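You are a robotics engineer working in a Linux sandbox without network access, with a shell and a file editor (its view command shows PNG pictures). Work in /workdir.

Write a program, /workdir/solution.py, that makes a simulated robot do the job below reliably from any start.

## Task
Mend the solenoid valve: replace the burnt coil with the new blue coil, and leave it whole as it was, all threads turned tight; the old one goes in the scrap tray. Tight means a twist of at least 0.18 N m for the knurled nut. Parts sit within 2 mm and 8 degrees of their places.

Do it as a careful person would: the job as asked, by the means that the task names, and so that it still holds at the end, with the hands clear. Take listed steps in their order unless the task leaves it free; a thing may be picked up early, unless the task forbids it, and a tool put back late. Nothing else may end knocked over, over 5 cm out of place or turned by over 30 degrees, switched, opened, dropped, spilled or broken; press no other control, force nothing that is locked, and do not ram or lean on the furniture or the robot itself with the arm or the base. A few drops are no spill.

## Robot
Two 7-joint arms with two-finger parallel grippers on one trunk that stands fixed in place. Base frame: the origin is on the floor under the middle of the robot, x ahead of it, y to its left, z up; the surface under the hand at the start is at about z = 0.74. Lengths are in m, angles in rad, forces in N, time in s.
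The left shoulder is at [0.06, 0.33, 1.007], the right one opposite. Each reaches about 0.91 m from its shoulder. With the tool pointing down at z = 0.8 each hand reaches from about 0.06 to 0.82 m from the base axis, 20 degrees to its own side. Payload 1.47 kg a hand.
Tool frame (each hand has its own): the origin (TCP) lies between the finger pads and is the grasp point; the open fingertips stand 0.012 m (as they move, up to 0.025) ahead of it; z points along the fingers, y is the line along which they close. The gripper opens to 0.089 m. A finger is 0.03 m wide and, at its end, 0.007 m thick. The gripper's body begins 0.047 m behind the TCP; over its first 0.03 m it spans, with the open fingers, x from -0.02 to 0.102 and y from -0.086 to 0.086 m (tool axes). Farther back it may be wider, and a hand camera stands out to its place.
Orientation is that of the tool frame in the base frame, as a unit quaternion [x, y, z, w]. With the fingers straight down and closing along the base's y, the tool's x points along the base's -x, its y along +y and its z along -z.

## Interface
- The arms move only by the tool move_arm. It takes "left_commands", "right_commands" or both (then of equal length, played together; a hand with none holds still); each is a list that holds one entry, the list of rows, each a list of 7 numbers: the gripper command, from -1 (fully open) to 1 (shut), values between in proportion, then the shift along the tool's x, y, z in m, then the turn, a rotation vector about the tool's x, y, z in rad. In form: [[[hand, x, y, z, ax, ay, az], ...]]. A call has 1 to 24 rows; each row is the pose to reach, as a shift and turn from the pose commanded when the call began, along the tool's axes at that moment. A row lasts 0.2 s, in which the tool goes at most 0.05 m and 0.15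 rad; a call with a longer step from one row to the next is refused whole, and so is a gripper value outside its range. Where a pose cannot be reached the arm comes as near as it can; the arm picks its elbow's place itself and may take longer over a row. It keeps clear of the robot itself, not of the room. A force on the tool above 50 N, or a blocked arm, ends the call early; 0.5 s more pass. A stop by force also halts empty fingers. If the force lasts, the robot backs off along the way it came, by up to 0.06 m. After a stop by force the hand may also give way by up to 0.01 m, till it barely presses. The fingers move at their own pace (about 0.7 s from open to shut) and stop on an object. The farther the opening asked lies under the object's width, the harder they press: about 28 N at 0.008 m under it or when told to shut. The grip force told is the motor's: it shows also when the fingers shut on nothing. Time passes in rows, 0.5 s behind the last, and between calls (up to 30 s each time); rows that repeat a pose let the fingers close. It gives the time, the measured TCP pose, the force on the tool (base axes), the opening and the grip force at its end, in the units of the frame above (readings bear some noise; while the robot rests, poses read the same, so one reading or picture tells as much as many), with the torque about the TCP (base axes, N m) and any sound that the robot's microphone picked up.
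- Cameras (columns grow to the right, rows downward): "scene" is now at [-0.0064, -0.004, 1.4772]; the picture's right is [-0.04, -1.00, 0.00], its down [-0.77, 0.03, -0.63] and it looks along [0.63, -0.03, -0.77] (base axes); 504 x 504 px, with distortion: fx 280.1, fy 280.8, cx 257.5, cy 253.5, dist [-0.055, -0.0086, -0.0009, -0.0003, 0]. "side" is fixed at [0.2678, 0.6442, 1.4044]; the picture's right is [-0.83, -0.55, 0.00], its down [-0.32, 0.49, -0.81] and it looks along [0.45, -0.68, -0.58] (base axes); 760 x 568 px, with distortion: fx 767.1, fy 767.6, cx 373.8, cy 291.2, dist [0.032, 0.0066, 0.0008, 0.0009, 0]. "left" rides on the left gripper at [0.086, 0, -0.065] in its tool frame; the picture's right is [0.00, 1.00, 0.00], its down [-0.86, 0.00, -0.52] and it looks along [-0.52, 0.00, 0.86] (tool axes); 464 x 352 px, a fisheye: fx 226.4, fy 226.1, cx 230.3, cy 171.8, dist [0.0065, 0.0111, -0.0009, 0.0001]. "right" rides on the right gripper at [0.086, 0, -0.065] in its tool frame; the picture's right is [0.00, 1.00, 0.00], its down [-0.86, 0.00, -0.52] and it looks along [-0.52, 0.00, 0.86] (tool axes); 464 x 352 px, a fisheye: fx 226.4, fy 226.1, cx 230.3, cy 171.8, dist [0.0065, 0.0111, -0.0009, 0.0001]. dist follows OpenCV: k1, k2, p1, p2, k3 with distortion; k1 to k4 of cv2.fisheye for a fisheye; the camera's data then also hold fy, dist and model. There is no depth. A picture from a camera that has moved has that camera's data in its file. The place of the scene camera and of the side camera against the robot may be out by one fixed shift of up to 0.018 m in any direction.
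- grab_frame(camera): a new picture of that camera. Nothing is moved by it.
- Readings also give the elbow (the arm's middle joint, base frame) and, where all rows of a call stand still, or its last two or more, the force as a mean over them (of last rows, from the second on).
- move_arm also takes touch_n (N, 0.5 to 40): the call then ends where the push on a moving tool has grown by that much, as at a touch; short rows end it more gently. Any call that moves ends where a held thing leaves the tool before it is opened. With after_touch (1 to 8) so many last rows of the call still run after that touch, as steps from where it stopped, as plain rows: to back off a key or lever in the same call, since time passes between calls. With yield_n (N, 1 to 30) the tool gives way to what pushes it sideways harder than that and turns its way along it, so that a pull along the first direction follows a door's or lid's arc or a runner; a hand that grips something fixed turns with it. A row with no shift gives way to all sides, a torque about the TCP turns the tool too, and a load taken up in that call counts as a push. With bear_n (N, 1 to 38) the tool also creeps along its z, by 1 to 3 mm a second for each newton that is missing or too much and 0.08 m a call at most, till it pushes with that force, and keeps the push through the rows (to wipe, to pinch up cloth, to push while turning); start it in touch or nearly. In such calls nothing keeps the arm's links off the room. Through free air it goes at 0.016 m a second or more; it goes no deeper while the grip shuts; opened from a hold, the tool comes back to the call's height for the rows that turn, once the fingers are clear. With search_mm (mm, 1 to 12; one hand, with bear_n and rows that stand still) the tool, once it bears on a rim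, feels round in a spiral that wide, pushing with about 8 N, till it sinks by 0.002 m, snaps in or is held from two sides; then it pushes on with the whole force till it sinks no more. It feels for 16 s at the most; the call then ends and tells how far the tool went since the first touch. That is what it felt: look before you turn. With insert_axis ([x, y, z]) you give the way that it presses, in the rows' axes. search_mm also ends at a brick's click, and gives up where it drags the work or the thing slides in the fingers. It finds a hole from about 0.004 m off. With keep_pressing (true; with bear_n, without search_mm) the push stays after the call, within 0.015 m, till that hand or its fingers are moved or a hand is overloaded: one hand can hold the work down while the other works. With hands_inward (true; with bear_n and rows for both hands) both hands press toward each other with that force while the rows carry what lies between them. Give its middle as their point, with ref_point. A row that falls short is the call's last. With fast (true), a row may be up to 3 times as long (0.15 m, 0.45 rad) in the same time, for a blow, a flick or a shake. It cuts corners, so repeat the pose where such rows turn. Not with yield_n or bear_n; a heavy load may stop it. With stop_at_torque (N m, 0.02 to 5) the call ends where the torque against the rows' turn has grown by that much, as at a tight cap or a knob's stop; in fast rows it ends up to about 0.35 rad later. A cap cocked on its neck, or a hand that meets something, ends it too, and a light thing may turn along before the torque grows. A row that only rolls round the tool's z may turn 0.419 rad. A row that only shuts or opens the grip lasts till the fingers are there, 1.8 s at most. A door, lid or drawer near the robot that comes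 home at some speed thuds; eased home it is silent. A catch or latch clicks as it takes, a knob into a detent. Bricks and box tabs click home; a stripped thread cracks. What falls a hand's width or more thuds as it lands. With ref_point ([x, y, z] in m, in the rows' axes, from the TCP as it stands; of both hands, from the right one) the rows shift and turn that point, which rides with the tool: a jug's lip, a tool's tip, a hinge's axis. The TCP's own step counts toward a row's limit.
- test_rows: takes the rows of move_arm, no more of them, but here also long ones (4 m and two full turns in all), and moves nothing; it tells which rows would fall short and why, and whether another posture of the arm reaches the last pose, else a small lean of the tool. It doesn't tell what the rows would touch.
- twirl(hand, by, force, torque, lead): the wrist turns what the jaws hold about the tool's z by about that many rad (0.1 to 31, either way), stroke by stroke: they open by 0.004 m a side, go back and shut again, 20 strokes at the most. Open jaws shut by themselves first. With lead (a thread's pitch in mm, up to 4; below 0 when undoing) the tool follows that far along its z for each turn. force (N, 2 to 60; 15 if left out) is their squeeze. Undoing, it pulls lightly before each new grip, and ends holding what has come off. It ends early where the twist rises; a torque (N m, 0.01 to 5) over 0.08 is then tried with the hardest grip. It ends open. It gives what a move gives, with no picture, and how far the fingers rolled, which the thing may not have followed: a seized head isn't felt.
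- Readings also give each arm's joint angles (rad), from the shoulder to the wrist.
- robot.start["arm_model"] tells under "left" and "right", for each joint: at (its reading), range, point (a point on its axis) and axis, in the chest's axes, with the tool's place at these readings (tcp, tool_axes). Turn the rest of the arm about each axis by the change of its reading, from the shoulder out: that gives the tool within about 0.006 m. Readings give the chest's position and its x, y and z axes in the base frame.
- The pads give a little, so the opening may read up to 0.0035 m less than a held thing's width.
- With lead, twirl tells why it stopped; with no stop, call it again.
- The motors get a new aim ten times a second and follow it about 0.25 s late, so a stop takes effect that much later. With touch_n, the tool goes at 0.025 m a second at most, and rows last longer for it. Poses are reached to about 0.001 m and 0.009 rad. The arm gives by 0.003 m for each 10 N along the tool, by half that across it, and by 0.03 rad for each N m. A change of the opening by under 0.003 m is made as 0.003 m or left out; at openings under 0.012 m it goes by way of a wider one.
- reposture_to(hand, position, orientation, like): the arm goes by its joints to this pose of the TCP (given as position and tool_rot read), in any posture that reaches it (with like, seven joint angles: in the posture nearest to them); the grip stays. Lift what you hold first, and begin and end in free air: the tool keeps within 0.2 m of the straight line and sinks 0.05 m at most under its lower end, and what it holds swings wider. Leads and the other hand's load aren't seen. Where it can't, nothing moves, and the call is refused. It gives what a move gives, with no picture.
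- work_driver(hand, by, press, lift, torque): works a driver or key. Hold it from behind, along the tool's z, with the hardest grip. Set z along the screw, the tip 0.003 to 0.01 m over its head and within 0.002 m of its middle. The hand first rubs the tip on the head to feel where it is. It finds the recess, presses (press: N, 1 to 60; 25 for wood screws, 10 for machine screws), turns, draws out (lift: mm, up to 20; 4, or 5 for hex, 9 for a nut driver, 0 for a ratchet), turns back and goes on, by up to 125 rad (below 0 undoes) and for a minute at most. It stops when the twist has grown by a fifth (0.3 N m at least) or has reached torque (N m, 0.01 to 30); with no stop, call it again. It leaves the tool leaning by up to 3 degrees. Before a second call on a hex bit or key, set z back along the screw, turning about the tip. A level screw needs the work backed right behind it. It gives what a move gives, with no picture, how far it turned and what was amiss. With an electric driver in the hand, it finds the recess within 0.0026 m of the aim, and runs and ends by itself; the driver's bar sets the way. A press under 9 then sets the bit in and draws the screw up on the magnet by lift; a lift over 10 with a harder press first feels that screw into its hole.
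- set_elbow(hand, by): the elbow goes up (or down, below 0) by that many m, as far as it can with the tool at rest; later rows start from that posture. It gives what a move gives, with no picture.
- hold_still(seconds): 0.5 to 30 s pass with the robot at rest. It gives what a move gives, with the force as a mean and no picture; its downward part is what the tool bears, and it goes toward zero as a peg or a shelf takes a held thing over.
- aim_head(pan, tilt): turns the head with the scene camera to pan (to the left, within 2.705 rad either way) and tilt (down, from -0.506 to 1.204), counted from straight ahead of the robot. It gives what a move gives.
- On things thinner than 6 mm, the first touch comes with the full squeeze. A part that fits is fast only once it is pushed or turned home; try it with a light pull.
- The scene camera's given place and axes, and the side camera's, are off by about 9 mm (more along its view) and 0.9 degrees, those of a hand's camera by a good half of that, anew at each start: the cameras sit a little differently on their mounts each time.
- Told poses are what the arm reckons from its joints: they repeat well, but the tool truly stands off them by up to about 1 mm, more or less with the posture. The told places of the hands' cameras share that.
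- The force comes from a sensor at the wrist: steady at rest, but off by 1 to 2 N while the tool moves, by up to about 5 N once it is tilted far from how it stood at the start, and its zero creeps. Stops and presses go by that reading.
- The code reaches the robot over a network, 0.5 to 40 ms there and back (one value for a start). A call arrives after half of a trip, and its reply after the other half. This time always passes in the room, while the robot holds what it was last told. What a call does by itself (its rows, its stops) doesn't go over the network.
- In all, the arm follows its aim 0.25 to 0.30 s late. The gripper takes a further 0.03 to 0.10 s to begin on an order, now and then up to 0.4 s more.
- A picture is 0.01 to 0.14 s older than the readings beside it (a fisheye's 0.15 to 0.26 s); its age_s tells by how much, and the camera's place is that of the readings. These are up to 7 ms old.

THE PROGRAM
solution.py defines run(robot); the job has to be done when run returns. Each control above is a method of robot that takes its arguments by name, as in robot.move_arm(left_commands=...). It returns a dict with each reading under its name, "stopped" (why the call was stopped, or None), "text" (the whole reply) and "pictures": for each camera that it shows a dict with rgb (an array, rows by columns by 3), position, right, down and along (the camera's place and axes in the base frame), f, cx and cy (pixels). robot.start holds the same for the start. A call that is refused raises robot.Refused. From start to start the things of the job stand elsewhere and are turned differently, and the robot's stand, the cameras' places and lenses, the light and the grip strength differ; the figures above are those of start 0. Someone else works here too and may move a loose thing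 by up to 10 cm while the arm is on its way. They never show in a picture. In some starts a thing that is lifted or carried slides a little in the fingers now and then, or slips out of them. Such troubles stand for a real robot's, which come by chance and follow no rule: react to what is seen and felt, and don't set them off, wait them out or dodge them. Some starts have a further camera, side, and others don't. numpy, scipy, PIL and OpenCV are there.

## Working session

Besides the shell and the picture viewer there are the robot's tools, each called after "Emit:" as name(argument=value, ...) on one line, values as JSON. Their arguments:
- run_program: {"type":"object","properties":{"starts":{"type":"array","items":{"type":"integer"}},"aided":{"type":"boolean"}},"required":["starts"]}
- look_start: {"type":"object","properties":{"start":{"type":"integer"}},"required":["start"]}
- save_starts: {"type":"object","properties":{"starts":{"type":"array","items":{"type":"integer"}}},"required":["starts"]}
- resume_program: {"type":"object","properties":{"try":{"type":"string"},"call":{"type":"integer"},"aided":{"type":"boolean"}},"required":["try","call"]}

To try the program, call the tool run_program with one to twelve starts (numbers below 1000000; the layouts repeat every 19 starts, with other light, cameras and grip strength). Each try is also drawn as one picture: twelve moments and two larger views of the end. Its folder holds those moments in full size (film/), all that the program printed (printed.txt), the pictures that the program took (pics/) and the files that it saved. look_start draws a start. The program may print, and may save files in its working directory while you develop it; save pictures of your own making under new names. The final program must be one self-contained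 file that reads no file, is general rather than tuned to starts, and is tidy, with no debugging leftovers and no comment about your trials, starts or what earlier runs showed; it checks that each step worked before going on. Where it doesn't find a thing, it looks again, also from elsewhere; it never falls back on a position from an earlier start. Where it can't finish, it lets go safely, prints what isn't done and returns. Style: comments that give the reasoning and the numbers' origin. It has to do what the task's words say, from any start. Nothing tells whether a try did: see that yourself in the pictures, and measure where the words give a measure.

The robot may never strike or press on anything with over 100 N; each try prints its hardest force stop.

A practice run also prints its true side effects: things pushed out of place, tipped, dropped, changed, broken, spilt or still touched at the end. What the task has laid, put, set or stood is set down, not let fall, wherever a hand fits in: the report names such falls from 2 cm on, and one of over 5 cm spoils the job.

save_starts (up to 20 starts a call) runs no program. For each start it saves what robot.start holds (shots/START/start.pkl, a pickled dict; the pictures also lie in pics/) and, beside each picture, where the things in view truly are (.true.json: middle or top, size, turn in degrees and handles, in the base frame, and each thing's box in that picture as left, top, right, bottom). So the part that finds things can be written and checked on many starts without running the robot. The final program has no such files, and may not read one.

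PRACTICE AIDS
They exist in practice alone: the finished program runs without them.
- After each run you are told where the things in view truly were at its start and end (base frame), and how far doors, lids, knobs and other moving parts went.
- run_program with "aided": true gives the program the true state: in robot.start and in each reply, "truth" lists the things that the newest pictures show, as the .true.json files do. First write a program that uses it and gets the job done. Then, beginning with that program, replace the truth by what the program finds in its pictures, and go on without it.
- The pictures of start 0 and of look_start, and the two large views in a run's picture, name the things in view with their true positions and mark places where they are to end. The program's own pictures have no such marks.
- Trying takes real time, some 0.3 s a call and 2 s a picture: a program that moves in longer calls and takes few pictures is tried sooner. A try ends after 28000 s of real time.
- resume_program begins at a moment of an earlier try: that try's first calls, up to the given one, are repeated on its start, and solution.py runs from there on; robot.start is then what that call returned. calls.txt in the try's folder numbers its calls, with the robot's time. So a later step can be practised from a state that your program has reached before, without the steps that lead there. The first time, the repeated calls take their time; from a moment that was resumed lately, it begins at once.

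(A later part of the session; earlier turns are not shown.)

```bash
cd /workdir; cat src/b_motion.py
```

```text
# ---------------------------------------------------------------------------------- moving

WIDEST = 0.089
NEAREST, REACH = 0.26, 0.638  # of Arm.stretch; the elbow is straight at 0.649


def hand_axes(yaw, tilt=0.0):
    """The tool's axes with the fingers down. At yaw 0 they close along y, the camera towards the
    robot. Tilt turns them about the line along which they close; above 0 it raises the camera."""
    cos, sin = np.cos(tilt), np.sin(tilt)
    return spin(yaw) @ [[-cos, 0, -sin], [0, 1, 0], [sin, 0, -cos]]


def fingertips(opening):
    """How far the tips stand ahead of the TCP: 12 mm when open, 25 mm at most, on 55 mm links."""
    return np.sqrt(0.055 ** 2 - (opening / 2 - 0.009) ** 2) - 0.030


@lru_cache
def finger_points(opening):
    """Points, in the tool's axes, of the fingers and their links."""
    tip, inner = fingertips(opening), opening / 2
    profile = [(inner, tip), (inner + 0.007, tip), (inner, tip - 0.012), (inner + 0.013, tip - 0.012), (inner, tip - 0.025),
               *((y, tip - 0.04) for y in inner + np.linspace(0.015, 0.035, 4)), (inner + 0.043, tip - 0.055), (inner + 0.05, tip - 0.07)]
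    return np.array([(x, y * sign, z) for x in np.linspace(-0.015, 0.015, 5) for y, z in profile for sign in (-1, 1)])


def shell(*spans):
    """Points on the faces of a box, close enough that no stud or rim gets between them."""
    points = box(*(np.linspace(low, high, int((high - low) / 0.012) + 2) for low, high in spans))
    return points[np.any(np.isclose(points, points.min(0)) | np.isclose(points, points.max(0)), axis=1)]


# The rest of the hand, measured on pictures of it: body, camera with its bracket, the box on its back, wrist.
BODY_POINTS = np.vstack([shell((-0.034, 0.034), (-0.055, 0.055), (-0.14, -0.047)), shell((0.034, 0.108), (-0.02, 0.02), (-0.12, -0.05)),
                         shell((-0.062, -0.034), (-0.02, 0.02), (-0.13, -0.078)), cylinder(0.055, np.linspace(-0.15, -0.28, 6))])


class Arm:
    """One arm with its camera. Rows count from the commanded pose, so that pose is kept here."""

    def __init__(self, robot, side):
        self.robot, self.side, self.reading = robot, side, robot.start
        self.inward = -1 if side == 'left' else 1
        self.shoulder = np.array(robot.start['chest position']) + robot.start['arm_model'][side]['point'][0]
        self.opening, self.parked = WIDEST, False
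        self.held = self.held_width = self.offset = self.turn = None  # see attach
        self.gain = self.stems = None
        picture = robot.start['pictures'][side]
        # The camera's place from the TCP and the turn to add to its told axes, both in those axes.
        self.told_mount = np.r_[told_axes(picture).T @ (picture['position'] - self.read('position')), 0, 0, 0]
        self.mount = self.told_mount
        self.rebase()

    def read(self, name):
        return np.array(self.reading[f'{self.side}_{name}'])[()]

    def set_pose(self, place, axes):
        self.place, self.axes = place, axes
        if self.held:
            self.held.foot, self.held.axes = place + axes @ self.offset, axes @ self.turn

    def rebase(self):
        """Takes the measured pose for the commanded one."""
        self.set_pose(self.read('position'), Rotation.from_quat(self.read('tool_rot')).as_matrix())
        by_wrist = self.bearing(self.place) + PI - self.inward * self.read('joint angles')[6]
        self.yaw = by_wrist + wrap(direction(self.axes[:, 1]) - PI / 2 - by_wrist)
        self.tilt = np.arctan2(self.axes[2, 0], -self.axes[2, 2])

    def attach(self, thing):
        """From now on the thing rides with the hand: notes its foot and its axes in the tool's axes."""
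        self.held, self.held_width = thing, self.read('grip_width')
        self.offset, self.turn = (thing.foot - self.place) @ self.axes, self.axes.T @ thing.axes

    def points(self):
        """The hand and what it holds, in the tool's axes."""
        if self.held:
            return np.vstack([finger_points(self.held_width), BODY_POINTS, self.offset + self.held.part.points[::-9] @ self.turn.T])
        return np.vstack([finger_points(self.opening), BODY_POINTS])

    def bearing(self, place):
        return direction(place - self.shoulder)

    def roll(self, place, yaw):
        """Yaw counted from the arm's own plane. The wrist's stop lies within 25 degrees of 0."""
        return (yaw - self.bearing(place)) % (2 * PI)

    def unwound(self, place, yaw):
        """The same yaw, counted so that turning to it does not cross the wrist's stop."""
        return self.bearing(place) + self.roll(place, yaw)

    def awkwardness(self, place, yaw):
        """0 with the camera on the inner side of the arm, where the posture is easiest."""
        return abs(self.roll(place, yaw) - PI - self.inward * PI / 2)

    def stretch(self, place, yaw=0.0, tilt=0.0):
        """From shoulder to wrist, which lies 0.247 behind the TCP and 0.076 off the fingers' line."""
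        span = (place - self.shoulder) @ hand_axes(yaw, tilt)
        return np.hypot(span[..., 2] - 0.247, np.hypot(span[..., 0], span[..., 1]) - 0.076)

    def reaches(self, place, yaw, tilt=0.0):
        """The wrist is singular where the fingers line up with the forearm, which hangs the steeper
        the nearer the wrist is. So they may tilt freely to the side, but outward only far out."""
        stretch, outward = self.stretch(place, yaw, tilt), hand_axes(yaw, tilt)[:, 2] @ heading(self.bearing(place))
        return abs(self.roll(place, yaw) - PI) <= 141 * DEGREE and NEAREST + max(outward, 0) / 1.7 <= stretch <= REACH

    def within_reach(self, place, yaw=0.0, tilt=0.0):
        """The place itself, or the nearest one at its height that the arm reaches."""
        for _ in range(300):
            stretch = self.stretch(place, yaw, tilt)
            if NEAREST <= stretch <= REACH:
                break
            place = place + 0.002 * np.sign(NEAREST - stretch) * heading(self.bearing(place))
        return place

    def play(self, poses, **options):
        """Runs through poses (opening, place, yaw, tilt); True if a touch or twist asked for ended it."""
        rows = []
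        for opening, place, yaw, tilt in poses:
            turn = Rotation.from_matrix(self.axes.T @ hand_axes(yaw, tilt)).as_rotvec()
            rows.append(np.r_[np.clip(1 - 2 * opening / WIDEST, -1, 1), (place - self.place) @ self.axes, turn].tolist())
        self.reading = self.robot.move_arm(**{f'{self.side}_commands': [rows]}, **options)
        self.opening, place, self.yaw, self.tilt = poses[-1]
        self.set_pose(place, hand_axes(self.yaw, self.tilt))
        self.parked, stopped = False, self.reading['stopped']
        turn = Rotation.from_matrix(self.axes).inv() * Rotation.from_quat(self.read('tool_rot'))
        short = np.linalg.norm(self.read('position') - place) > 0.008 or turn.magnitude() > 0.07
        if stopped or short or 'bear_n' in options:
            self.rebase()
        if self.held and (self.read('grip_width') < self.held_width - 0.004 or 'left the tool' in (stopped or '')):
            thing, self.held = self.held, None
            raise thing.went_astray('slipped out of the fingers')
        if (stopped or short) and not options:
            raise Mishap(f'the {self.side} arm did not get where it was sent')
        return bool(stopped)

    def follow(self, stations, rest=0, **options):
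        """Goes straight from one pose (x, y, z, yaw, tilt) to the next, in rows of at most 40 mm
        and 0.135 rad, and stays at the last for rest rows."""
        steps = [np.r_[self.place, self.yaw, self.tilt]]
        for station in stations:
            way = station - steps[-1]
            count = int(max(np.linalg.norm(way[:3]) / 0.04, np.linalg.norm(way[3:]) / 0.135)) + 1
            steps += list(np.linspace(steps[-1], station, count + 1)[1:])
        poses = [(self.opening, step[:3], step[3], step[4]) for step in steps[1:] + rest * steps[-1:]]
        return any(self.play(poses[k:k + 24], **options) for k in range(0, len(poses), 24))

    def move(self, place, yaw=None, tilt=None, **options):
        return self.follow([np.r_[place, self.yaw if yaw is None else yaw, self.tilt if tilt is None else tilt]], **options)

    def settle(self, place, yaw, tilt=0.0):
        """Goes to a pose and takes out what play in the joints and long ways have left: to 0.3 mm."""
        for _ in range(4):
            self.move(place, yaw, tilt, rest=2)
            self.rebase()
            if np.linalg.norm(self.place - place) < 0.0003 and np.hypot(self.yaw - yaw, self.tilt - tilt) < 0.005:
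                return
        if np.linalg.norm(self.place - place) > 0.002:
            raise Mishap(f'the {self.side} arm fell short')

    def rise(self, by, force):
        """Moves straight up (or down) until it feels that force; True if it did."""
        return self.move(self.place + by * UP, touch_n=force)

    def grip(self, opening):
        self.play([(opening, self.place, self.yaw, self.tilt)])

    def park(self):
        """Goes high and to its own side, out of the scene camera's view. The elbow is brought up
        into the arm's plane: only from there does the first joint allow the whole table."""
        place = at_height(self.shoulder + [0.39, -0.02 * self.inward, 0], 1.06)
        turn = Rotation.from_matrix(hand_axes(self.bearing(place) + PI + self.inward * PI / 2))
        self.reading = self.robot.reposture_to(hand=self.side, position=place.tolist(), orientation=turn.as_quat().tolist(),
                                               like=[-0.05, -0.30, 0, 2.08, 0, 1.36, -PI / 2])
        self.rebase()
        self.parked = True

    def snap(self):
        """A picture and the TCP's place. Two still rows outlast the picture's age."""
        self.move(self.place, rest=1)
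        self.rebase()
        picture = self.robot.grab_frame(camera=self.side)['pictures'][self.side]
        if self.gain is None:
            self.gain = white_balance(picture['rgb'][20:150, 60:-60])
        return picture, self.place

    def camera(self, picture, place, mount):
        axes = told_axes(picture)
        return place + axes @ mount[:3], axes @ Rotation.from_rotvec(mount[3:]).as_matrix()

    def shot(self, picture, place):
        return Shot(picture, self.gain, *self.camera(picture, place, self.mount))

    def look(self):
        return self.shot(*self.snap())

    def calibrate(self, snaps, z):
        """Fits the camera's mount and the stems' places so that all pictures show the nuts' tops,
        at height z, on the stems. Returns the number of sightings that agree to 1 mm."""
        sightings = []
        for picture, place in snaps:
            shot = self.shot(picture, place)
            for k, stem in enumerate(self.stems):
                seen = NUT.measure(shot, at_height(stem, z - NUT.face), 0.0, 0.025)
                if seen:
                    sightings.append((picture, place, k, (seen.foot + NUT.face * UP - shot.position) @ shot.axes))

        def misses(unknowns):
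            found = []
            for picture, place, k, sight in sightings:
                position, axes = self.camera(picture, place, unknowns[:6])
                sight = axes @ sight
                found.append((position + sight * (z - position[2]) / sight[2])[:2] - unknowns[6:].reshape(2, 2)[k])
            return np.reshape(found, (-1, 2))

        def residuals(unknowns):
            # Each term is divided by its likely error; the mount's is the one the maker states.
            return np.r_[misses(unknowns).ravel() / 0.0003, (unknowns[:6] - self.told_mount) / np.repeat([0.006, 0.01], 3),
                         (apart(unknowns[6:8], unknowns[8:]) - STEM_GAP) / 0.0002]

        best = least_squares(residuals, np.r_[self.mount, self.stems[:, :2].ravel()], loss='soft_l1', x_scale=0.001).x
        self.mount, self.stems = best[:6], np.c_[best[6:].reshape(2, 2), [0, 0]]
        return np.sum(np.linalg.norm(misses(best), axis=1) < 0.001)
```

```bash
cd /workdir; cat src/c_bench.py
```

```text
# ---------------------------------------------------------------------------------- the bench

TRAY_FLOOR, TRAY_RIM, TRAY_EXTENT = 0.004, 0.030, np.array([0.075, 0.055])
ALL_ROUND = np.arange(24) * 15 * DEGREE
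LOOKOUTS = [np.array([x, y, 0]) for x, y in ((0.62, 0.1), (0.62, -0.2), (0.42, -0.15), (0.42, 0.15), (0.58, 0.38))]


class Thing:
    """One part of the valve and what is known of its pose."""

    def __init__(self, name, part, shares, level):
        self.name, self.part = name, part
        self.shares, self.level = np.array(shares), level  # its seat: a mix of the stems' places, and a height
        self.foot, self.axes = np.zeros(3), np.eye(3)
        self.seated = False
        self.lost = False  # it may lie anywhere, and any way up
        self.failed = []  # the hand's axes in each failed try to take it where it is

    @property
    def yaw(self):
        return direction(self.axes[:, 0])

    @property
    def upright(self):
        return self.axes[2, 2] > np.cos(20 * DEGREE)

    def points(self):
        return self.foot + self.part.points @ self.axes.T

    def stand(self, foot, yaw):
        self.foot, self.axes = foot, spin(yaw)

    def turn_over(self):
        """Takes it to lie the other way up, with its first grip where it was."""
        self.foot = self.foot + 2 * self.axes @ self.part.grips[0][0]
        self.axes = self.axes * [1, -1, -1]

    def failures(self, yaw, tilt):
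        """How often it was tried in vain with the hand within 25 degrees of this."""
        return sum(np.sum(axes * hand_axes(yaw, tilt)) > 1 + 2 * np.cos(25 * DEGREE) for axes in self.failed)

    def went_astray(self, how):
        self.seated, self.lost = False, True
        return Mishap(f'the {self.name} {how}')


def footprint(middle, yaw, extent):
    """The grid's cells that a box covers."""
    along, across, _ = np.moveaxis(np.abs((GRID - at_height(middle, 0)) @ spin(yaw)), -1, 0)
    return (along < extent[0]) & (across < extent[1])


class Bench:
    """Knows what stands where, finds it with the cameras, and moves the hands over it."""

    def __init__(self, robot):
        self.robot = robot
        self.arms = [Arm(robot, 'left'), Arm(robot, 'right')]
        self.table = 0.74  # as the task gives it, until a touch tells it better
        self.scene_gain, self.scene_shift = None, np.zeros(3)
        self.leaflet, self.valve = np.zeros((2, *GRID.shape[:2]))  # heights of what does not move
        self.bare = np.ones(GRID.shape[:2], bool)
        self.things, self.tray = [], None

    def relief(self, things):
        """A map of how high these things stand over the table."""
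        heights = np.zeros(GRID.shape[:2])
        for points in map(Thing.points, things):
            np.maximum.at(heights, cells(points), points[:, 2] - self.table)
        return heights

    def heights(self, without=None):
        """A map of how high all stands that is known and in no hand."""
        held = [arm.held for arm in self.arms]
        heights = self.relief([thing for thing in self.things if thing is not without and thing not in held])
        if self.tray:
            rim_cells = footprint(*self.tray, TRAY_EXTENT + 0.002) & ~footprint(*self.tray, TRAY_EXTENT - 0.007)
            heights = np.maximum(heights, TRAY_RIM * rim_cells)
        return np.max([ndimage.maximum_filter(heights, 3), self.leaflet, self.valve], axis=0)

    def clearance(self, heights, points, place, yaw, tilt=0.0):
        """How far points that ride with the tool are above the map at a pose."""
        points = place + points @ hand_axes(yaw, tilt).T
        return np.min(points[:, 2] - self.table - heights[cells(points)])

    def airspace(self):
        """A map of the heights that a moving hand keeps: 12 mm beside and 15 mm above all that is
        known, and above a coil anywhere, since someone may have moved one."""
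        return np.maximum(ndimage.maximum_filter(self.heights(), 11) + 0.015, NEW_COIL.face + 0.008)

    def travel(self, arm, place, yaw, tilt=0.0):
        """Only one arm is over the bench at a time."""
        for other in self.arms:
            if other is not arm:
                self.park(other)
        self.cross(arm, place, yaw, tilt)

    def cross(self, arm, place, yaw, tilt=0.0):
        """Takes the hand across, no higher than the next 6 cm of the way need: the lower a part is
        carried, the less harm a slip does. On the way the fingers point down."""
        start, end = np.r_[arm.place, arm.yaw, arm.tilt], np.r_[place, arm.unwound(place, yaw), tilt]
        corners, way = [start, np.r_[start[:4], 0], np.r_[end[:4], 0], end], [start]
        for a, b in zip(corners, corners[1:]):
            legs = int(np.ceil(max(apart(a, b) / 0.03, np.linalg.norm(b[3:] - a[3:]) / 0.125) - 0.1))
            way += [np.r_[arm.within_reach(pose[:3], *pose[3:]), pose[3:]] for pose in np.linspace(a, b, 3 * legs + 1)[1:]]
        airspace, points = self.airspace(), arm.points()
        needed = [pose[2] - self.clearance(airspace, points, pose[:3], *pose[3:]) for pose in way]
        stations = []
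        for k in range(0, len(way), 3):
            spot = at_height(way[k], max(0 if arm.held else way[k][2], *needed[max(k - 3, 0):k + 7]))
            stations.append(np.r_[arm.within_reach(spot, *way[k][3:]), way[k][3:]])
        arm.follow(stations if np.allclose(stations[-1], end) else stations + [end])

    def park(self, arm):
        if not arm.parked:
            self.cross(arm, arm.within_reach(at_height(arm.place - 0.05 * heading(arm.bearing(arm.place)), self.table + 0.28)), arm.yaw)
            arm.park()

    def nearest(self, place):
        return min(self.arms, key=lambda arm: arm.stretch(place))

    # ------------------------------------------------------------------------------ looking

    def lookout(self, arm, airspace, place, height, yaw):
        """The nearest place to one at that height where the hand may be."""
        spot = arm.within_reach(at_height(place, self.table + height))
        return arm.within_reach(spot - min(self.clearance(airspace, arm.points(), spot, yaw), 0) * UP)

    def look_down(self, arm, place, height=0.16):
        """A picture of a place from nearly straight above, where nothing hides or leans over it."""
        airspace, poses = self.airspace(), []
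        for yaw in ALL_ROUND:
            wanted = at_height(place + 0.06 * heading(yaw), self.table + height)  # the camera is 86 mm out
            spot = self.lookout(arm, airspace, wanted, height, yaw)
            if arm.reaches(spot, yaw):
                effort = abs(arm.unwound(spot, yaw) - arm.yaw) + arm.awkwardness(spot, yaw)
                poses.append((100 * np.linalg.norm(spot - wanted) + effort, tuple(spot), yaw))
        _, spot, yaw = min(poses)
        self.travel(arm, np.array(spot), yaw)
        return arm.look()

    def look_round(self, thing, place, height):
        """Pictures from four sides of a place where a part may be."""
        arm, airspace, shots = self.nearest(place), self.airspace(), []
        yaws = arm.bearing(place) + DEGREE * np.array([55, 138, 222, 305])
        for yaw in yaws if arm.roll(arm.place, arm.yaw) < PI else yaws[::-1]:
            self.travel(arm, self.lookout(arm, airspace, place - 0.02 * heading(yaw), height, yaw), yaw)
            shots.append(self.only(thing, arm.look()))
        return shots

    def overview(self):
        """A picture from the head, with the arms out of the way."""
        for arm in self.arms:
            self.park(arm)
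        picture = self.robot.grab_frame(camera='scene')['pictures']['scene']
        pose = picture['position'] + self.scene_shift, told_axes(picture)
        if self.scene_gain is None:
            self.scene_gain = white_balance(Shot(picture, 1, *pose).sample(GRID[40:200, 120:400] + self.table * UP))
        return Shot(picture, self.scene_gain, *pose)

    def sweep(self, first=None):
        """Pictures of the whole table, one after the other: from the head, then from the hands."""
        yield first or self.overview()
        for place in LOOKOUTS:
            yield self.look_down(self.nearest(at_height(place, self.table)), place, 0.26)

    # ------------------------------------------------------------------------------ getting to know the bench

    def survey(self):
        """Finds the valve, calibrates both hand cameras on it, and maps it."""
        for arm in self.arms:
            arm.grip(WIDEST)
            arm.park()
        scene = self.overview()
        self.map_table(scene)
        stems = next((tops for shot in self.sweep(scene) if (tops := find_nuts(shot, self.table + NUT_TOP)) is not None), None)
        if stems is None:
            raise Stuck('the valve was not found')
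        self.valve = NUT_TOP * footprint(stems.mean(0), 0, (0.04, 0.08))
        self.arms.sort(key=lambda arm: arm.stretch(stems.mean(0)))
        arm = self.arms[0]
        snaps = self.learn_camera(arm, stems)
        self.feel_height(arm)
        arm.calibrate(snaps, self.table + NUT_TOP)
        self.learn_camera(self.arms[1], arm.stems)
        self.middle = at_height(arm.stems.mean(0), self.table)
        seen = find_nuts(scene, self.table + NUT_TOP)
        if seen is not None:
            self.scene_shift = at_height(self.middle - seen.mean(0), 0)
        scene.position += self.scene_shift
        self.map_table(scene)
        self.map_valve(arm, [arm.shot(*snap) for snap in snaps])

    def map_table(self, scene):
        """Notes where the table is bare, and where the leaflet stands: a white sheet that leans back
        from a foot line 0.42 long, with bare table in front of that line and at its ends."""
        rgb = scene.sample(GRID + self.table * UP)
        white = rgb.min(-1) > 125
        self.bare = matches(rgb, 'table') & ~white
        whiteness = np.float32(white) - self.bare  # 0 where something hides both
        middle, fits = GRID[GRID.shape[0] // 2, GRID.shape[1] // 2], []
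        for yaw in np.arange(-30, 31) * DEGREE:
            sheet = footprint(middle + 0.015 * heading(yaw), yaw, (0.015, 0.21))
            border = footprint(middle, yaw, (0.03, 0.24)) & ~sheet
            score = cv2.filter2D(whiteness, -1, sheet / sheet.sum() - border / border.sum(), borderType=cv2.BORDER_CONSTANT)
            fits.append((score.max(), yaw, GRID[np.unravel_index(score.argmax(), score.shape)]))
        score, yaw, foot = max(fits, key=lambda fit: fit[0])
        # It rises 1.75 in 1 to 0.27. The margins are for the head camera's error.
        depth, aside, _ = np.moveaxis((GRID - foot) @ spin(yaw), -1, 0)
        self.leaflet = np.clip(1.75 * (depth + 0.008), 0, 0.28) * (np.abs(aside) < 0.22 + 0.2 * depth) * (score > 1)

    def learn_camera(self, arm, stems):
        """Looks at the nuts from all round and from two heights, and calibrates the arm's camera."""
        arm.stems, snaps = stems * [1, 1, 0], []
        for height, roll in ((0.22, 40), (0.155, 40), (0.155, 115), (0.155, 200), (0.155, 295), (0.22, 250), (0.22, 130), (0.16, 75)):
            place = arm.within_reach(at_height(arm.stems.mean(0), self.table + height))
            self.travel(arm, place, arm.bearing(place) - arm.inward * roll * DEGREE)
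            snaps.append(arm.snap())
            if len(snaps) == 1 and (seen := find_nuts(arm.shot(*snaps[0]), self.table + NUT_TOP)) is not None:
                arm.stems = seen
            agreed = arm.calibrate(snaps, self.table + NUT_TOP)
        if agreed < 6:
            raise Mishap(f'the {arm.side} camera could not be calibrated')
        return snaps

    def nut_yaw(self, arm):
        """The hand's yaw at a nut: the fingers close across the line of the stems."""
        line, place = direction(arm.stems[1] - arm.stems[0]), arm.stems.mean(0)
        return arm.unwound(place, min((line, line + PI), key=lambda yaw: arm.awkwardness(place, yaw)))

    def feel_height(self, arm):
        """Touches the top of a nut, which gives the table's height as this arm reckons it."""
        opening = NUT.width / 2
        place = at_height(min(arm.stems, key=arm.stretch), self.table + NUT_TOP + fingertips(opening) + 0.02)
        arm.grip(opening)
        self.travel(arm, place, self.nut_yaw(arm))
        arm.settle(place, arm.yaw)
        if not arm.rise(-0.04, 3):
            raise Mishap('the nut is not where it was seen')
        self.table = arm.place[2] - fingertips(opening) - NUT_TOP
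        arm.move(place)
        arm.grip(WIDEST)

    def map_valve(self, arm, shots):
        """Tells the burnt coil, and the way that the connectors point, by where it is brownest."""
        def warmth(stem, yaw, distance, z):
            points = at_height(stem, self.table + BODY_TOP) + box([distance], np.linspace(-0.005, 0.005, 5), [z]) @ spin(yaw).T
            rgb = np.vstack([shot.sample(points[None])[0] for shot in shots if (shot.position - points[2]) @ heading(yaw) > 0.03] or [np.ones((1, 3))])
            return np.median(np.log((rgb[:, 0] + 1) / (rgb[:, 2] + 1)))

        line = direction(arm.stems[1] - arm.stems[0])
        sides = line - PI / 2, line + PI / 2
        walls = [sum(warmth(stem, yaw, 0.0195, 0.024) for yaw in sides) for stem in arm.stems]
        if np.ptp(walls) < 0.15:
            raise Mishap('neither coil looks burnt')
        burnt, sound = np.eye(2)[np.argsort(walls)[::-1]]
        self.facing = max(sides, key=lambda yaw: warmth(burnt @ arm.stems, yaw, 0.028, 0.019))
        # Its mounting strip, its body, and the studs.
        self.valve = np.max([0.012 * footprint(self.middle, self.facing, (0.015, 0.105)),
                             BODY_TOP * footprint(self.middle + 0.005 * heading(self.facing), self.facing, (0.036, 0.08)),
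                             *(STUD_TOP * footprint(stem, 0, (0.007, 0.007)) for stem in arm.stems)], axis=0)
        self.nuts = [Thing('nut', NUT, shares, NUT_SEAT) for shares in np.eye(2)]
        self.bridge = Thing('bridge', BRIDGE, (0.5, 0.5), BRIDGE_SEAT)
        self.ring = Thing('seal ring', RING, burnt, RING_SEAT)
        self.old_coil = Thing('burnt coil', OLD_COIL, burnt, BODY_TOP)
        self.new_coil = Thing('new coil', NEW_COIL, burnt, BODY_TOP)
        self.things = [*self.nuts, self.bridge, self.ring, self.old_coil,
                       Thing('other coil', OLD_COIL, sound, BODY_TOP), Thing('other ring', RING, sound, RING_SEAT)]
        for thing in self.things:
            thing.stand(*self.seat(arm, thing))
            thing.seated = True

    def seat(self, arm, thing):
        """The foot and yaw that a part has on the valve, as this arm reckons them."""
        across = direction(arm.stems[1] - arm.stems[0]) + PI / 2
        yaw = across - PI / 2 if thing.part is BRIDGE else across + PI * (np.cos(across - self.facing) < 0)
        return at_height(thing.shares @ arm.stems, self.table + thing.level), yaw

    def find_tray(self, arm=None):
        """Finds the scrap tray, the only red patch of its size; with an arm, from above by its camera."""
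        def seen_in(shot):
            patches = shot.patches('red', self.table + 0.8 * TRAY_RIM, 0.006)
            if patches:
                self.tray = patches[0][0], patches[0][2]
            return patches and patches[0][1] > 0.85 * 4 * np.prod(TRAY_EXTENT)

        if arm and any(seen_in(self.look_down(arm, self.tray[0], 0.22)) for _ in range(3)):
            return
        if not any(seen_in(shot) for shot in self.sweep()):
            raise Stuck('the scrap tray was not found')

    def in_tray(self, thing):
        return footprint(*self.tray, TRAY_EXTENT - 0.012)[cells(thing.points().mean(0))]

    # ------------------------------------------------------------------------------ finding a part

    def only(self, thing, shot):
        """The shot without the other things of the part's colour."""
        for other in self.things:
            if other is not thing and other.part.colour == thing.part.colour and not other.lost:
                shot.blot(other.points())
        if thing.part is BRIDGE:
            shot.blot(at_height(self.tray[0], self.table) + box(*np.linspace(-TRAY_EXTENT, TRAY_EXTENT, 7).T, (0, TRAY_RIM)) @ spin(self.tray[1]).T)
        return shot

    def candidates(self, thing, shot):
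        """Places on the table where one picture shows a patch that may be the part, nearest first.
        The leaflet's drawings of it do not count."""
        size = np.prod(np.ptp(thing.part.points[:, :2], axis=0))
        places = [at_height(place, self.table) for place, area, _ in shot.patches(thing.part.colour, self.table + thing.part.face, 0.15 * size)
                  if area < 3 * size and self.leaflet[cells(place)] < 0.03]
        return sorted(places, key=lambda place: apart(place, thing.foot))

    def locate(self, thing, arm):
        """Measures a part that stands on the table, from right above it. Someone may have moved it."""
        for _ in range(3):
            shot = self.only(thing, self.look_down(arm, thing.foot))
            guesses = [(thing.foot, 0.008)] + [(place, 0.025) for place in self.candidates(thing, shot)[:3]]
            sightings = (thing.part.measure(shot, guess, thing.yaw, span, PI) for guess, span in guesses)
            seen = max(filter(None, sightings), key=lambda seen: seen.quality, default=None)
            if not seen:
                raise thing.went_astray('is not where it was left')
            moved = apart(seen.foot, thing.foot)
            thing.stand(seen.foot, seen.yaw)
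            if moved < 0.03:
                return

    def blobs(self, thing, shots, place):
        """The middles of spaces near a place that have the part's colour from at least three sides."""
        window = tuple(slice(max(index - 90, 0), index + 90) for index in cells(place))
        space = GRID[window] + UP * (self.table + np.arange(0.003, 0.125, 0.005))[:, None, None, None]
        votes = np.array([sum(matches(shot.sample(layer), thing.part.colour).astype(int) for shot in shots) for layer in space])
        labels, _ = ndimage.label((votes >= 3) & (self.leaflet[window] < 0.03))
        sizes = np.bincount(labels.ravel())
        least = 0.1 * len(thing.part.points)  # half its volume, since a cell holds four of its points
        middles = [np.average(space[labels == k], axis=0, weights=votes[labels == k] - 2.9) for k in np.flatnonzero(sizes > least)[1:]]
        return sorted(middles, key=lambda middle: apart(middle, place))

    def search(self, thing):
        """Finds a lost part and how it lies: first round where it was lost, then all over the table."""
        for place in (thing.foot, *LOOKOUTS):
            place = at_height(place, self.table)
            for middle in self.blobs(thing, self.look_round(thing, place, 0.22), place)[:3]:
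                shots = self.look_round(thing, middle, middle[2] - self.table + 0.1)
                overlap, foot, axes = thing.part.find_pose(shots, middle)
                if overlap > 0.55:
                    thing.foot, thing.axes = foot, axes
                    return self.tell_sides(thing, shots)
        raise Stuck(f'the {thing.name} was not found')

    def tell_sides(self, thing, shots):
        """A flat nut or ring has the same outline either way up. For the ring it does not matter;
        of the nut, the edges tell whether its collar is on top."""
        def quality(part, foot):
            return sum(seen.quality for shot in shots if (seen := part.measure(shot, foot, 0.0, 0.006)))

        flat = abs(thing.axes[2, 2]) > 0.8
        if thing.axes[2, 2] < 0 and (thing.part is RING or thing.part is NUT and flat):
            thing.turn_over()
        if thing.part is NUT and flat:
            knurl = thing.foot + 0.010 * thing.axes[:, 2]
            if quality(UPTURNED_NUT, knurl - 0.006 * UP) > quality(NUT, knurl - 0.010 * UP):
                thing.turn_over()
```

```bash
cd /workdir; sed -n 1,270p src/c_job.py
```

```text
# ---------------------------------------------------------------------------------- handling parts

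TILTS = np.arange(-40, 91, 10) * DEGREE
BETWEEN_ARMS = np.array([0.45, 0.0, 0.0])

# A way to take a part: offset is its foot in the tool's axes, opening that of the fingers on the way down.
Grasp = namedtuple('Grasp', 'arm yaw tilt offset width opening')


def cheapest(ways):
    """Of pairs (cost, way), the way with the least finite cost, or None."""
    return min((way for way in ways if way[0] < np.inf), key=lambda way: way[0], default=(0, None))[1]


class Handler(Bench):
    """Takes parts, sets them down, and rights them after a fall."""

    def plain_grasp(self, arm, part, yaw):
        """From straight above. The small parts get less play, for they sit close to others."""
        play = 0.006 if part in (NUT, RING) else 0.012
        return Grasp(arm, yaw, 0.0, (fingertips(part.width) + part.tips) * UP, part.width, part.width + play)

    def has_room(self, heights, grasp, foot):
        """Whether the arm can come down to the grasp, with the part's foot there, and meet nothing."""
        arm, yaw, tilt = grasp[:3]
        place = foot - hand_axes(yaw, tilt) @ grasp.offset
        return (arm.reaches(place, yaw, tilt) and arm.reaches(place + 0.03 * UP, yaw, tilt)
                and self.clearance(heights, np.vstack([finger_points(grasp.opening), BODY_POINTS]), place, yaw, tilt) > -0.0005)

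    def plan(self, thing, arms, goal=None, goal_yaw=None):
        """The best plain grasp of an upright part that also lets it be put at goal, or None."""
        part, heights, own, ways = thing.part, self.heights(thing), self.relief([thing]), []
        for rank, arm in enumerate(arms):
            for yaw in thing.yaw + np.array([-PI / 2, PI / 2]) if part is BRIDGE else ALL_ROUND:
                grasp = self.plain_grasp(arm, part, yaw)
                if self.has_room(np.maximum(heights, own * (part.period > PI)), grasp, thing.foot):
                    cost = 3 * rank + arm.awkwardness(thing.foot, yaw) + 3 * thing.failures(yaw, 0)
                    if goal is not None:
                        cost += self.end_yaw(heights, grasp, thing, goal, goal_yaw)[0]
                    if part is NEW_COIL:  # the camera should see the connector
                        cost += 4 * max(0, abs(wrap(yaw + PI - thing.yaw)) - 1.0)
                    ways.append((cost, grasp))
        return cheapest(ways)

    def end_yaw(self, heights, grasp, thing, goal, goal_yaw=None):
        """The hand's easiest yaw for putting the part at goal, turned to goal_yaw: (awkwardness, yaw)."""
        period = thing.part.period
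        yaws = ALL_ROUND if goal_yaw is None or not period else grasp.yaw + goal_yaw - thing.yaw + np.arange(0, 2 * PI, period)
        ways = sorted((grasp.arm.awkwardness(goal, yaw), yaw) for yaw in yaws)
        return next((way for way in ways if self.has_room(heights, grasp._replace(yaw=way[1]), goal)), (np.inf, None))

    def any_grasps(self, thing, heights):
        """All ways to take a part however it lies, each with a cost for a scant or slanting hold."""
        # It may lie on something that is not on the map.
        heights = np.maximum(np.maximum(heights, self.relief([thing])), thing.points()[:, 2].min() - self.table)
        up = thing.axes[:, 2]
        for rank, (point, across, width) in enumerate(thing.part.grips):
            if across is None:
                yaws = ALL_ROUND[::2] if abs(up[2]) > 0.9 else direction(up) + np.array([0, PI])
            else:
                line = thing.axes @ across
                yaws = direction(line) + np.array([-PI / 2, PI / 2]) if abs(line[2]) < 0.6 else []
            for arm, yaw, tilt, depth, aside in product(self.arms, yaws, TILTS, (0.009, 0.005, 0.001), (0, -0.005, 0.005, -0.01, 0.01)):
                offset = [aside, 0, fingertips(width) - depth] - thing.axes @ point @ hand_axes(yaw, tilt)
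                for play in (0.016, 0.008):
                    grasp = Grasp(arm, yaw, tilt, offset, width, width + play)
                    if self.has_room(heights, grasp, thing.foot):
                        effort = 0.2 * abs(tilt) + 0.05 * arm.awkwardness(thing.foot, yaw) + 2 * thing.failures(yaw, tilt)
                        yield 0.05 * rank + 20 * (abs(aside) - depth - play) + effort, grasp
                        break

    def reach_for(self, thing, grasp):
        """Brings the open fingers round the part, after a last look from just above it."""
        arm, yaw, tilt, part = grasp.arm, grasp.yaw, grasp.tilt, thing.part
        lowest = (finger_points(grasp.opening) - grasp.offset) @ hand_axes(yaw, tilt)[2] + thing.foot[2]
        above = thing.points()[:, 2].max() + 0.010 - lowest.min()
        place = thing.foot - hand_axes(yaw, tilt) @ grasp.offset
        self.travel(arm, arm.within_reach(place + (above + 0.01) * UP, yaw, tilt), yaw, tilt)
        yaw = arm.yaw
        if not thing.lost and (part is NUT or not thing.seated):
            arm.grip(grasp.opening + 0.02)
            if thing.seated:
                seen = part.measure_height(arm.look(), thing.foot, 0.0)
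            else:
                seen = part.measure(arm.look(), thing.foot, thing.yaw, 0.008, self.swing(arm, thing))
            if not seen:
                raise thing.went_astray('is no longer where it was seen')
            yaw += wrap(seen.yaw - thing.yaw) * (part is BRIDGE)
            thing.stand(at_height(thing.foot, seen.foot[2]) if thing.seated else seen.foot, seen.yaw)
        arm.grip(grasp.opening)
        place = thing.foot - hand_axes(yaw, tilt) @ grasp.offset
        arm.settle(place + above * UP, yaw, tilt)
        # The ring is only 5 mm thick, so the fingers feel for what it lies on and rise from there.
        if arm.rise(-above - 0.003 * (part is RING), 3):
            if arm.place[2] > place[2] + 0.004:
                raise thing.went_astray('could not be reached by the fingers')
            place[2] = arm.place[2] + 0.0008
        arm.settle(place, yaw, tilt)

    def swing(self, arm, thing):
        """How far a part's yaw is searched from close by. A finger hides a connector that points aside."""
        hidden = thing.part.period > PI and abs(wrap(arm.yaw + PI - thing.yaw)) > 70 * DEGREE
        return 0.0 if hidden else 10 * DEGREE

    def pinch(self, arm, thing, width):
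        """Shuts the fingers on a part. The pads give, so the opening may read 3.5 mm less than its width."""
        arm.grip(thing.part.shut)
        if not -0.0036 < arm.read('grip_width') - width < 0.002:
            raise thing.went_astray('was missed by the fingers')

    def lift(self, arm):
        """Lifts the held part off the table, or clear of the studs, unless something holds it back."""
        thing = arm.held
        bottom = thing.points()[:, 2].min() - self.table
        near_studs = apart(thing.foot, self.middle) < STEM_GAP / 2 + thing.part.radius
        if arm.rise(max(0.015, near_studs * (STUD_TOP + 0.008 - bottom)), 12):
            arm.held = None
            raise thing.went_astray('does not come free')
        thing.seated = False

    def take(self, thing, grasp):
        arm = grasp.arm
        thing.failed.append(hand_axes(grasp.yaw, grasp.tilt))
        self.reach_for(thing, grasp)
        self.pinch(arm, thing, grasp.width)
        arm.attach(thing)
        if not (thing.lost or thing.seated):
            # The fingers have pushed it about. While it still stands on the table, its height is known.
            seen = thing.part.measure(arm.look(), thing.foot, thing.yaw, 0.008, self.swing(arm, thing))
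            if seen:
                thing.stand(seen.foot, seen.yaw)
                arm.attach(thing)
        self.lift(arm)
        thing.failed.clear()

    def let_go(self, arm):
        """Opens, and lifts the fingers 15 mm above the part."""
        thing, arm.held = arm.held, None
        arm.grip(arm.held_width + 0.008)
        arm.rise(thing.points()[:, 2].max() + 0.015 - arm.place[2] - (finger_points(arm.opening) @ arm.axes[2]).min(), 8)

    def set_down(self, arm, spot, yaw, tilt=0.0):
        """Lowers the held part over a spot until it touches, and lets go if that is at the spot's height."""
        thing = arm.held
        load = (arm.offset + thing.part.points @ arm.turn.T) @ hand_axes(yaw, tilt).T
        place = spot - at_height(load.mean(0), load[:, 2].min())
        self.travel(arm, arm.within_reach(place + 0.04 * UP, yaw, tilt), yaw, tilt)
        if not arm.move(place - 0.01 * UP, touch_n=3) or arm.place[2] > place[2] + 0.011:  # it may have slid by that much
            arm.rise(0.03, 8)
            return False
        self.let_go(arm)
        thing.foot = thing.foot - (thing.points()[:, 2].min() - spot[2]) * UP
        return True

    def put_aside(self, arm, near=None, tilt=0.0):
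        """Sets the held part down on a bare spot with room for the hand round it: the nearest to a
        given place, or else the nearest to the valve on the arm's side."""
        thing = arm.held
        wanted = self.middle - 0.17 * heading(arm.bearing(self.middle)) if near is None else near
        load = (arm.offset + thing.part.points @ arm.turn.T) @ hand_axes(0, tilt).T
        hand = BODY_POINTS @ hand_axes(0, tilt).T - at_height(load.mean(0), load[:, 2].min())  # from the spot, at yaw 0
        for _ in range(4):
            heights = self.heights()
            room, room_for_hand = (CELL * ndimage.distance_transform_edt(free) for free in (self.bare & (heights == 0), heights < 0.06))
            stretch = arm.stretch(GRID + (self.table + 0.03) * UP)
            usable = (room > thing.part.radius + 0.04) & (room_for_hand > 0.125) & (NEAREST + 0.04 < stretch) & (stretch < REACH - 0.06)
            spots = sorted(GRID[::4, ::4][usable[::4, ::4]] + self.table * UP, key=lambda spot: apart(spot, wanted))
            rolls = (PI / 2, 3 * PI / 2) if tilt else (np.clip(arm.roll(wanted, arm.yaw), PI / 2, 3 * PI / 2),)
            ways = ((spot, arm.bearing(spot) + roll) for spot in spots for roll in sorted(rolls, key=lambda roll: abs(roll - arm.roll(spot, arm.yaw))))
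            way = next(((spot, yaw) for spot, yaw in ways if arm.reaches(spot + 0.05 * UP, yaw, tilt)
                        and np.all(hand[:, 2] > heights[cells(spot + hand @ spin(yaw).T)] + 0.005)), None)
            if not way:
                break
            if self.set_down(arm, *way, tilt):
                return
            self.bare[footprint(way[0], 0, (0.03, 0.03))] = False
        raise Stuck(f'no place was found to set the {thing.name} down')

    def righting(self, thing, heights):
        """The best grasp of a part however it lies, and the tilt of the hand that then makes it most
        upright; None if there is none. Near the table the hand tilts by a quarter turn at most."""
        ups, corners, ways = np.array([hand_axes(0, tilt)[2] for tilt in TILTS]), np.vstack(thing.part.solids), []
        for cost, grasp in self.any_grasps(thing, heights):
            turn = hand_axes(grasp.yaw, grasp.tilt).T @ thing.axes
            bottom, fingers, body = ((points @ ups.T).min(0) for points in (grasp.offset + corners @ turn.T, finger_points(grasp.width), BODY_POINTS))
            lean = np.arccos(np.clip(ups @ turn[:, 2], -1, 1))
            costs = cost + 3 * np.maximum(lean, 5 * DEGREE) + 0.2 * np.abs(TILTS) + 100 * np.maximum(bottom - fingers, 0)
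            costs[(fingers < bottom - 0.004) | (body < bottom + 0.006)] = np.inf
            ways.append((costs.min(), (grasp, TILTS[costs.argmin()])))
        return cheapest(ways)

    def shift(self, thing):
        """Takes a part however it lies and sets it down between the arms, as upright as it gets.

        Where there is no room for the fingers, a loose neighbour is shifted in its stead. Failing
        that, the map's margins are given up bit by bit; the fingers stop at a touch anyway.
        """
        loose = [other for other in self.things if other is thing or not other.seated and not self.in_tray(other) and apart(other.foot, thing.foot) < 0.1]
        for margin, other in product((1, 3, 5), sorted(loose, key=lambda other: apart(other.foot, thing.foot))):
            way = self.righting(other, ndimage.minimum_filter(self.heights(other), margin))
            if way:
                break
        else:
            raise Stuck(f'the {thing.name} lies where no hand can take it')
        (grasp, tilt), was_upright = way, other.upright
        self.take(other, grasp)
        self.put_aside(grasp.arm, BETWEEN_ARMS, tilt)
        self.park(grasp.arm)  # tilting has moved its elbow
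        other.lost = not was_upright
        if was_upright:
            other.stand(at_height(other.foot, self.table), other.yaw)

    def check_seat(self, arm, thing):
        """Looks whether the part sits on its seat (a nut: anywhere on its stud), and notes that."""
        seat, yaw = self.seat(arm, thing)
        shot = arm.look()
        if thing.part is NUT:
            seen = NUT.measure_height(shot, at_height(seat, thing.foot[2]), yaw)
        else:
            seen = thing.part.measure(shot, seat, yaw, 0.008)
        thing.seated = bool(seen) and apart(seen.foot, seat) < 0.002
        if thing.seated:
            thing.stand(at_height(seat, seen.foot[2]), yaw)
            thing.lost = False
        return thing.seated

    def recover(self, thing):
        """Sees to it that a lost part stands on the table again, unless it is where it belongs."""
        self.find_tray(self.nearest(self.tray[0]))  # it may have been moved, and a part may lie against it
        for _ in range(6):
            self.search(thing)
            arm = self.nearest(thing.foot)
            if thing is self.old_coil and self.in_tray(thing):
                thing.lost = False
            elif thing.upright and thing.foot[2] < self.table + 0.005:
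                thing.stand(at_height(thing.foot, self.table), thing.yaw)
                thing.lost = False
            elif not (thing.upright and apart(thing.foot, self.seat(arm, thing)[0]) < 0.005 and self.check_seat(arm, thing)):
                self.shift(thing)
            if not thing.lost:
                return
        raise Stuck(f'the {thing.name} could not be stood upright')

    def fetch(self, thing, arms, goal=None, goal_yaw=None):
        """Takes an upright part with one of these arms so that it can be put at goal.

        What none of them reaches both here and there is first stood between the two arms.
        """
        for _ in range(3):
            if not thing.seated:
                self.locate(thing, arms[0] if arms[0].stretch(thing.foot + 0.1 * UP) < REACH else self.nearest(thing.foot))
            grasp = self.plan(thing, arms, goal, goal_yaw)
            if grasp:
                self.take(thing, grasp)
                return grasp._replace(yaw=grasp.arm.yaw)
            self.shift(thing)
        raise Stuck(f'the {thing.name} is out of reach')


# ---------------------------------------------------------------------------------- the job

STROKE = 80 * DEGREE  # the fingers' swing about a nut; farther round they would meet the bridge's handle
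TWIST, LEAST_TWIST = 0.26, 0.22  # N m: the task's 0.18, with a margin for the sensor's scatter
TRIES = 12


class Job(Handler):
    """The work on the valve."""
```

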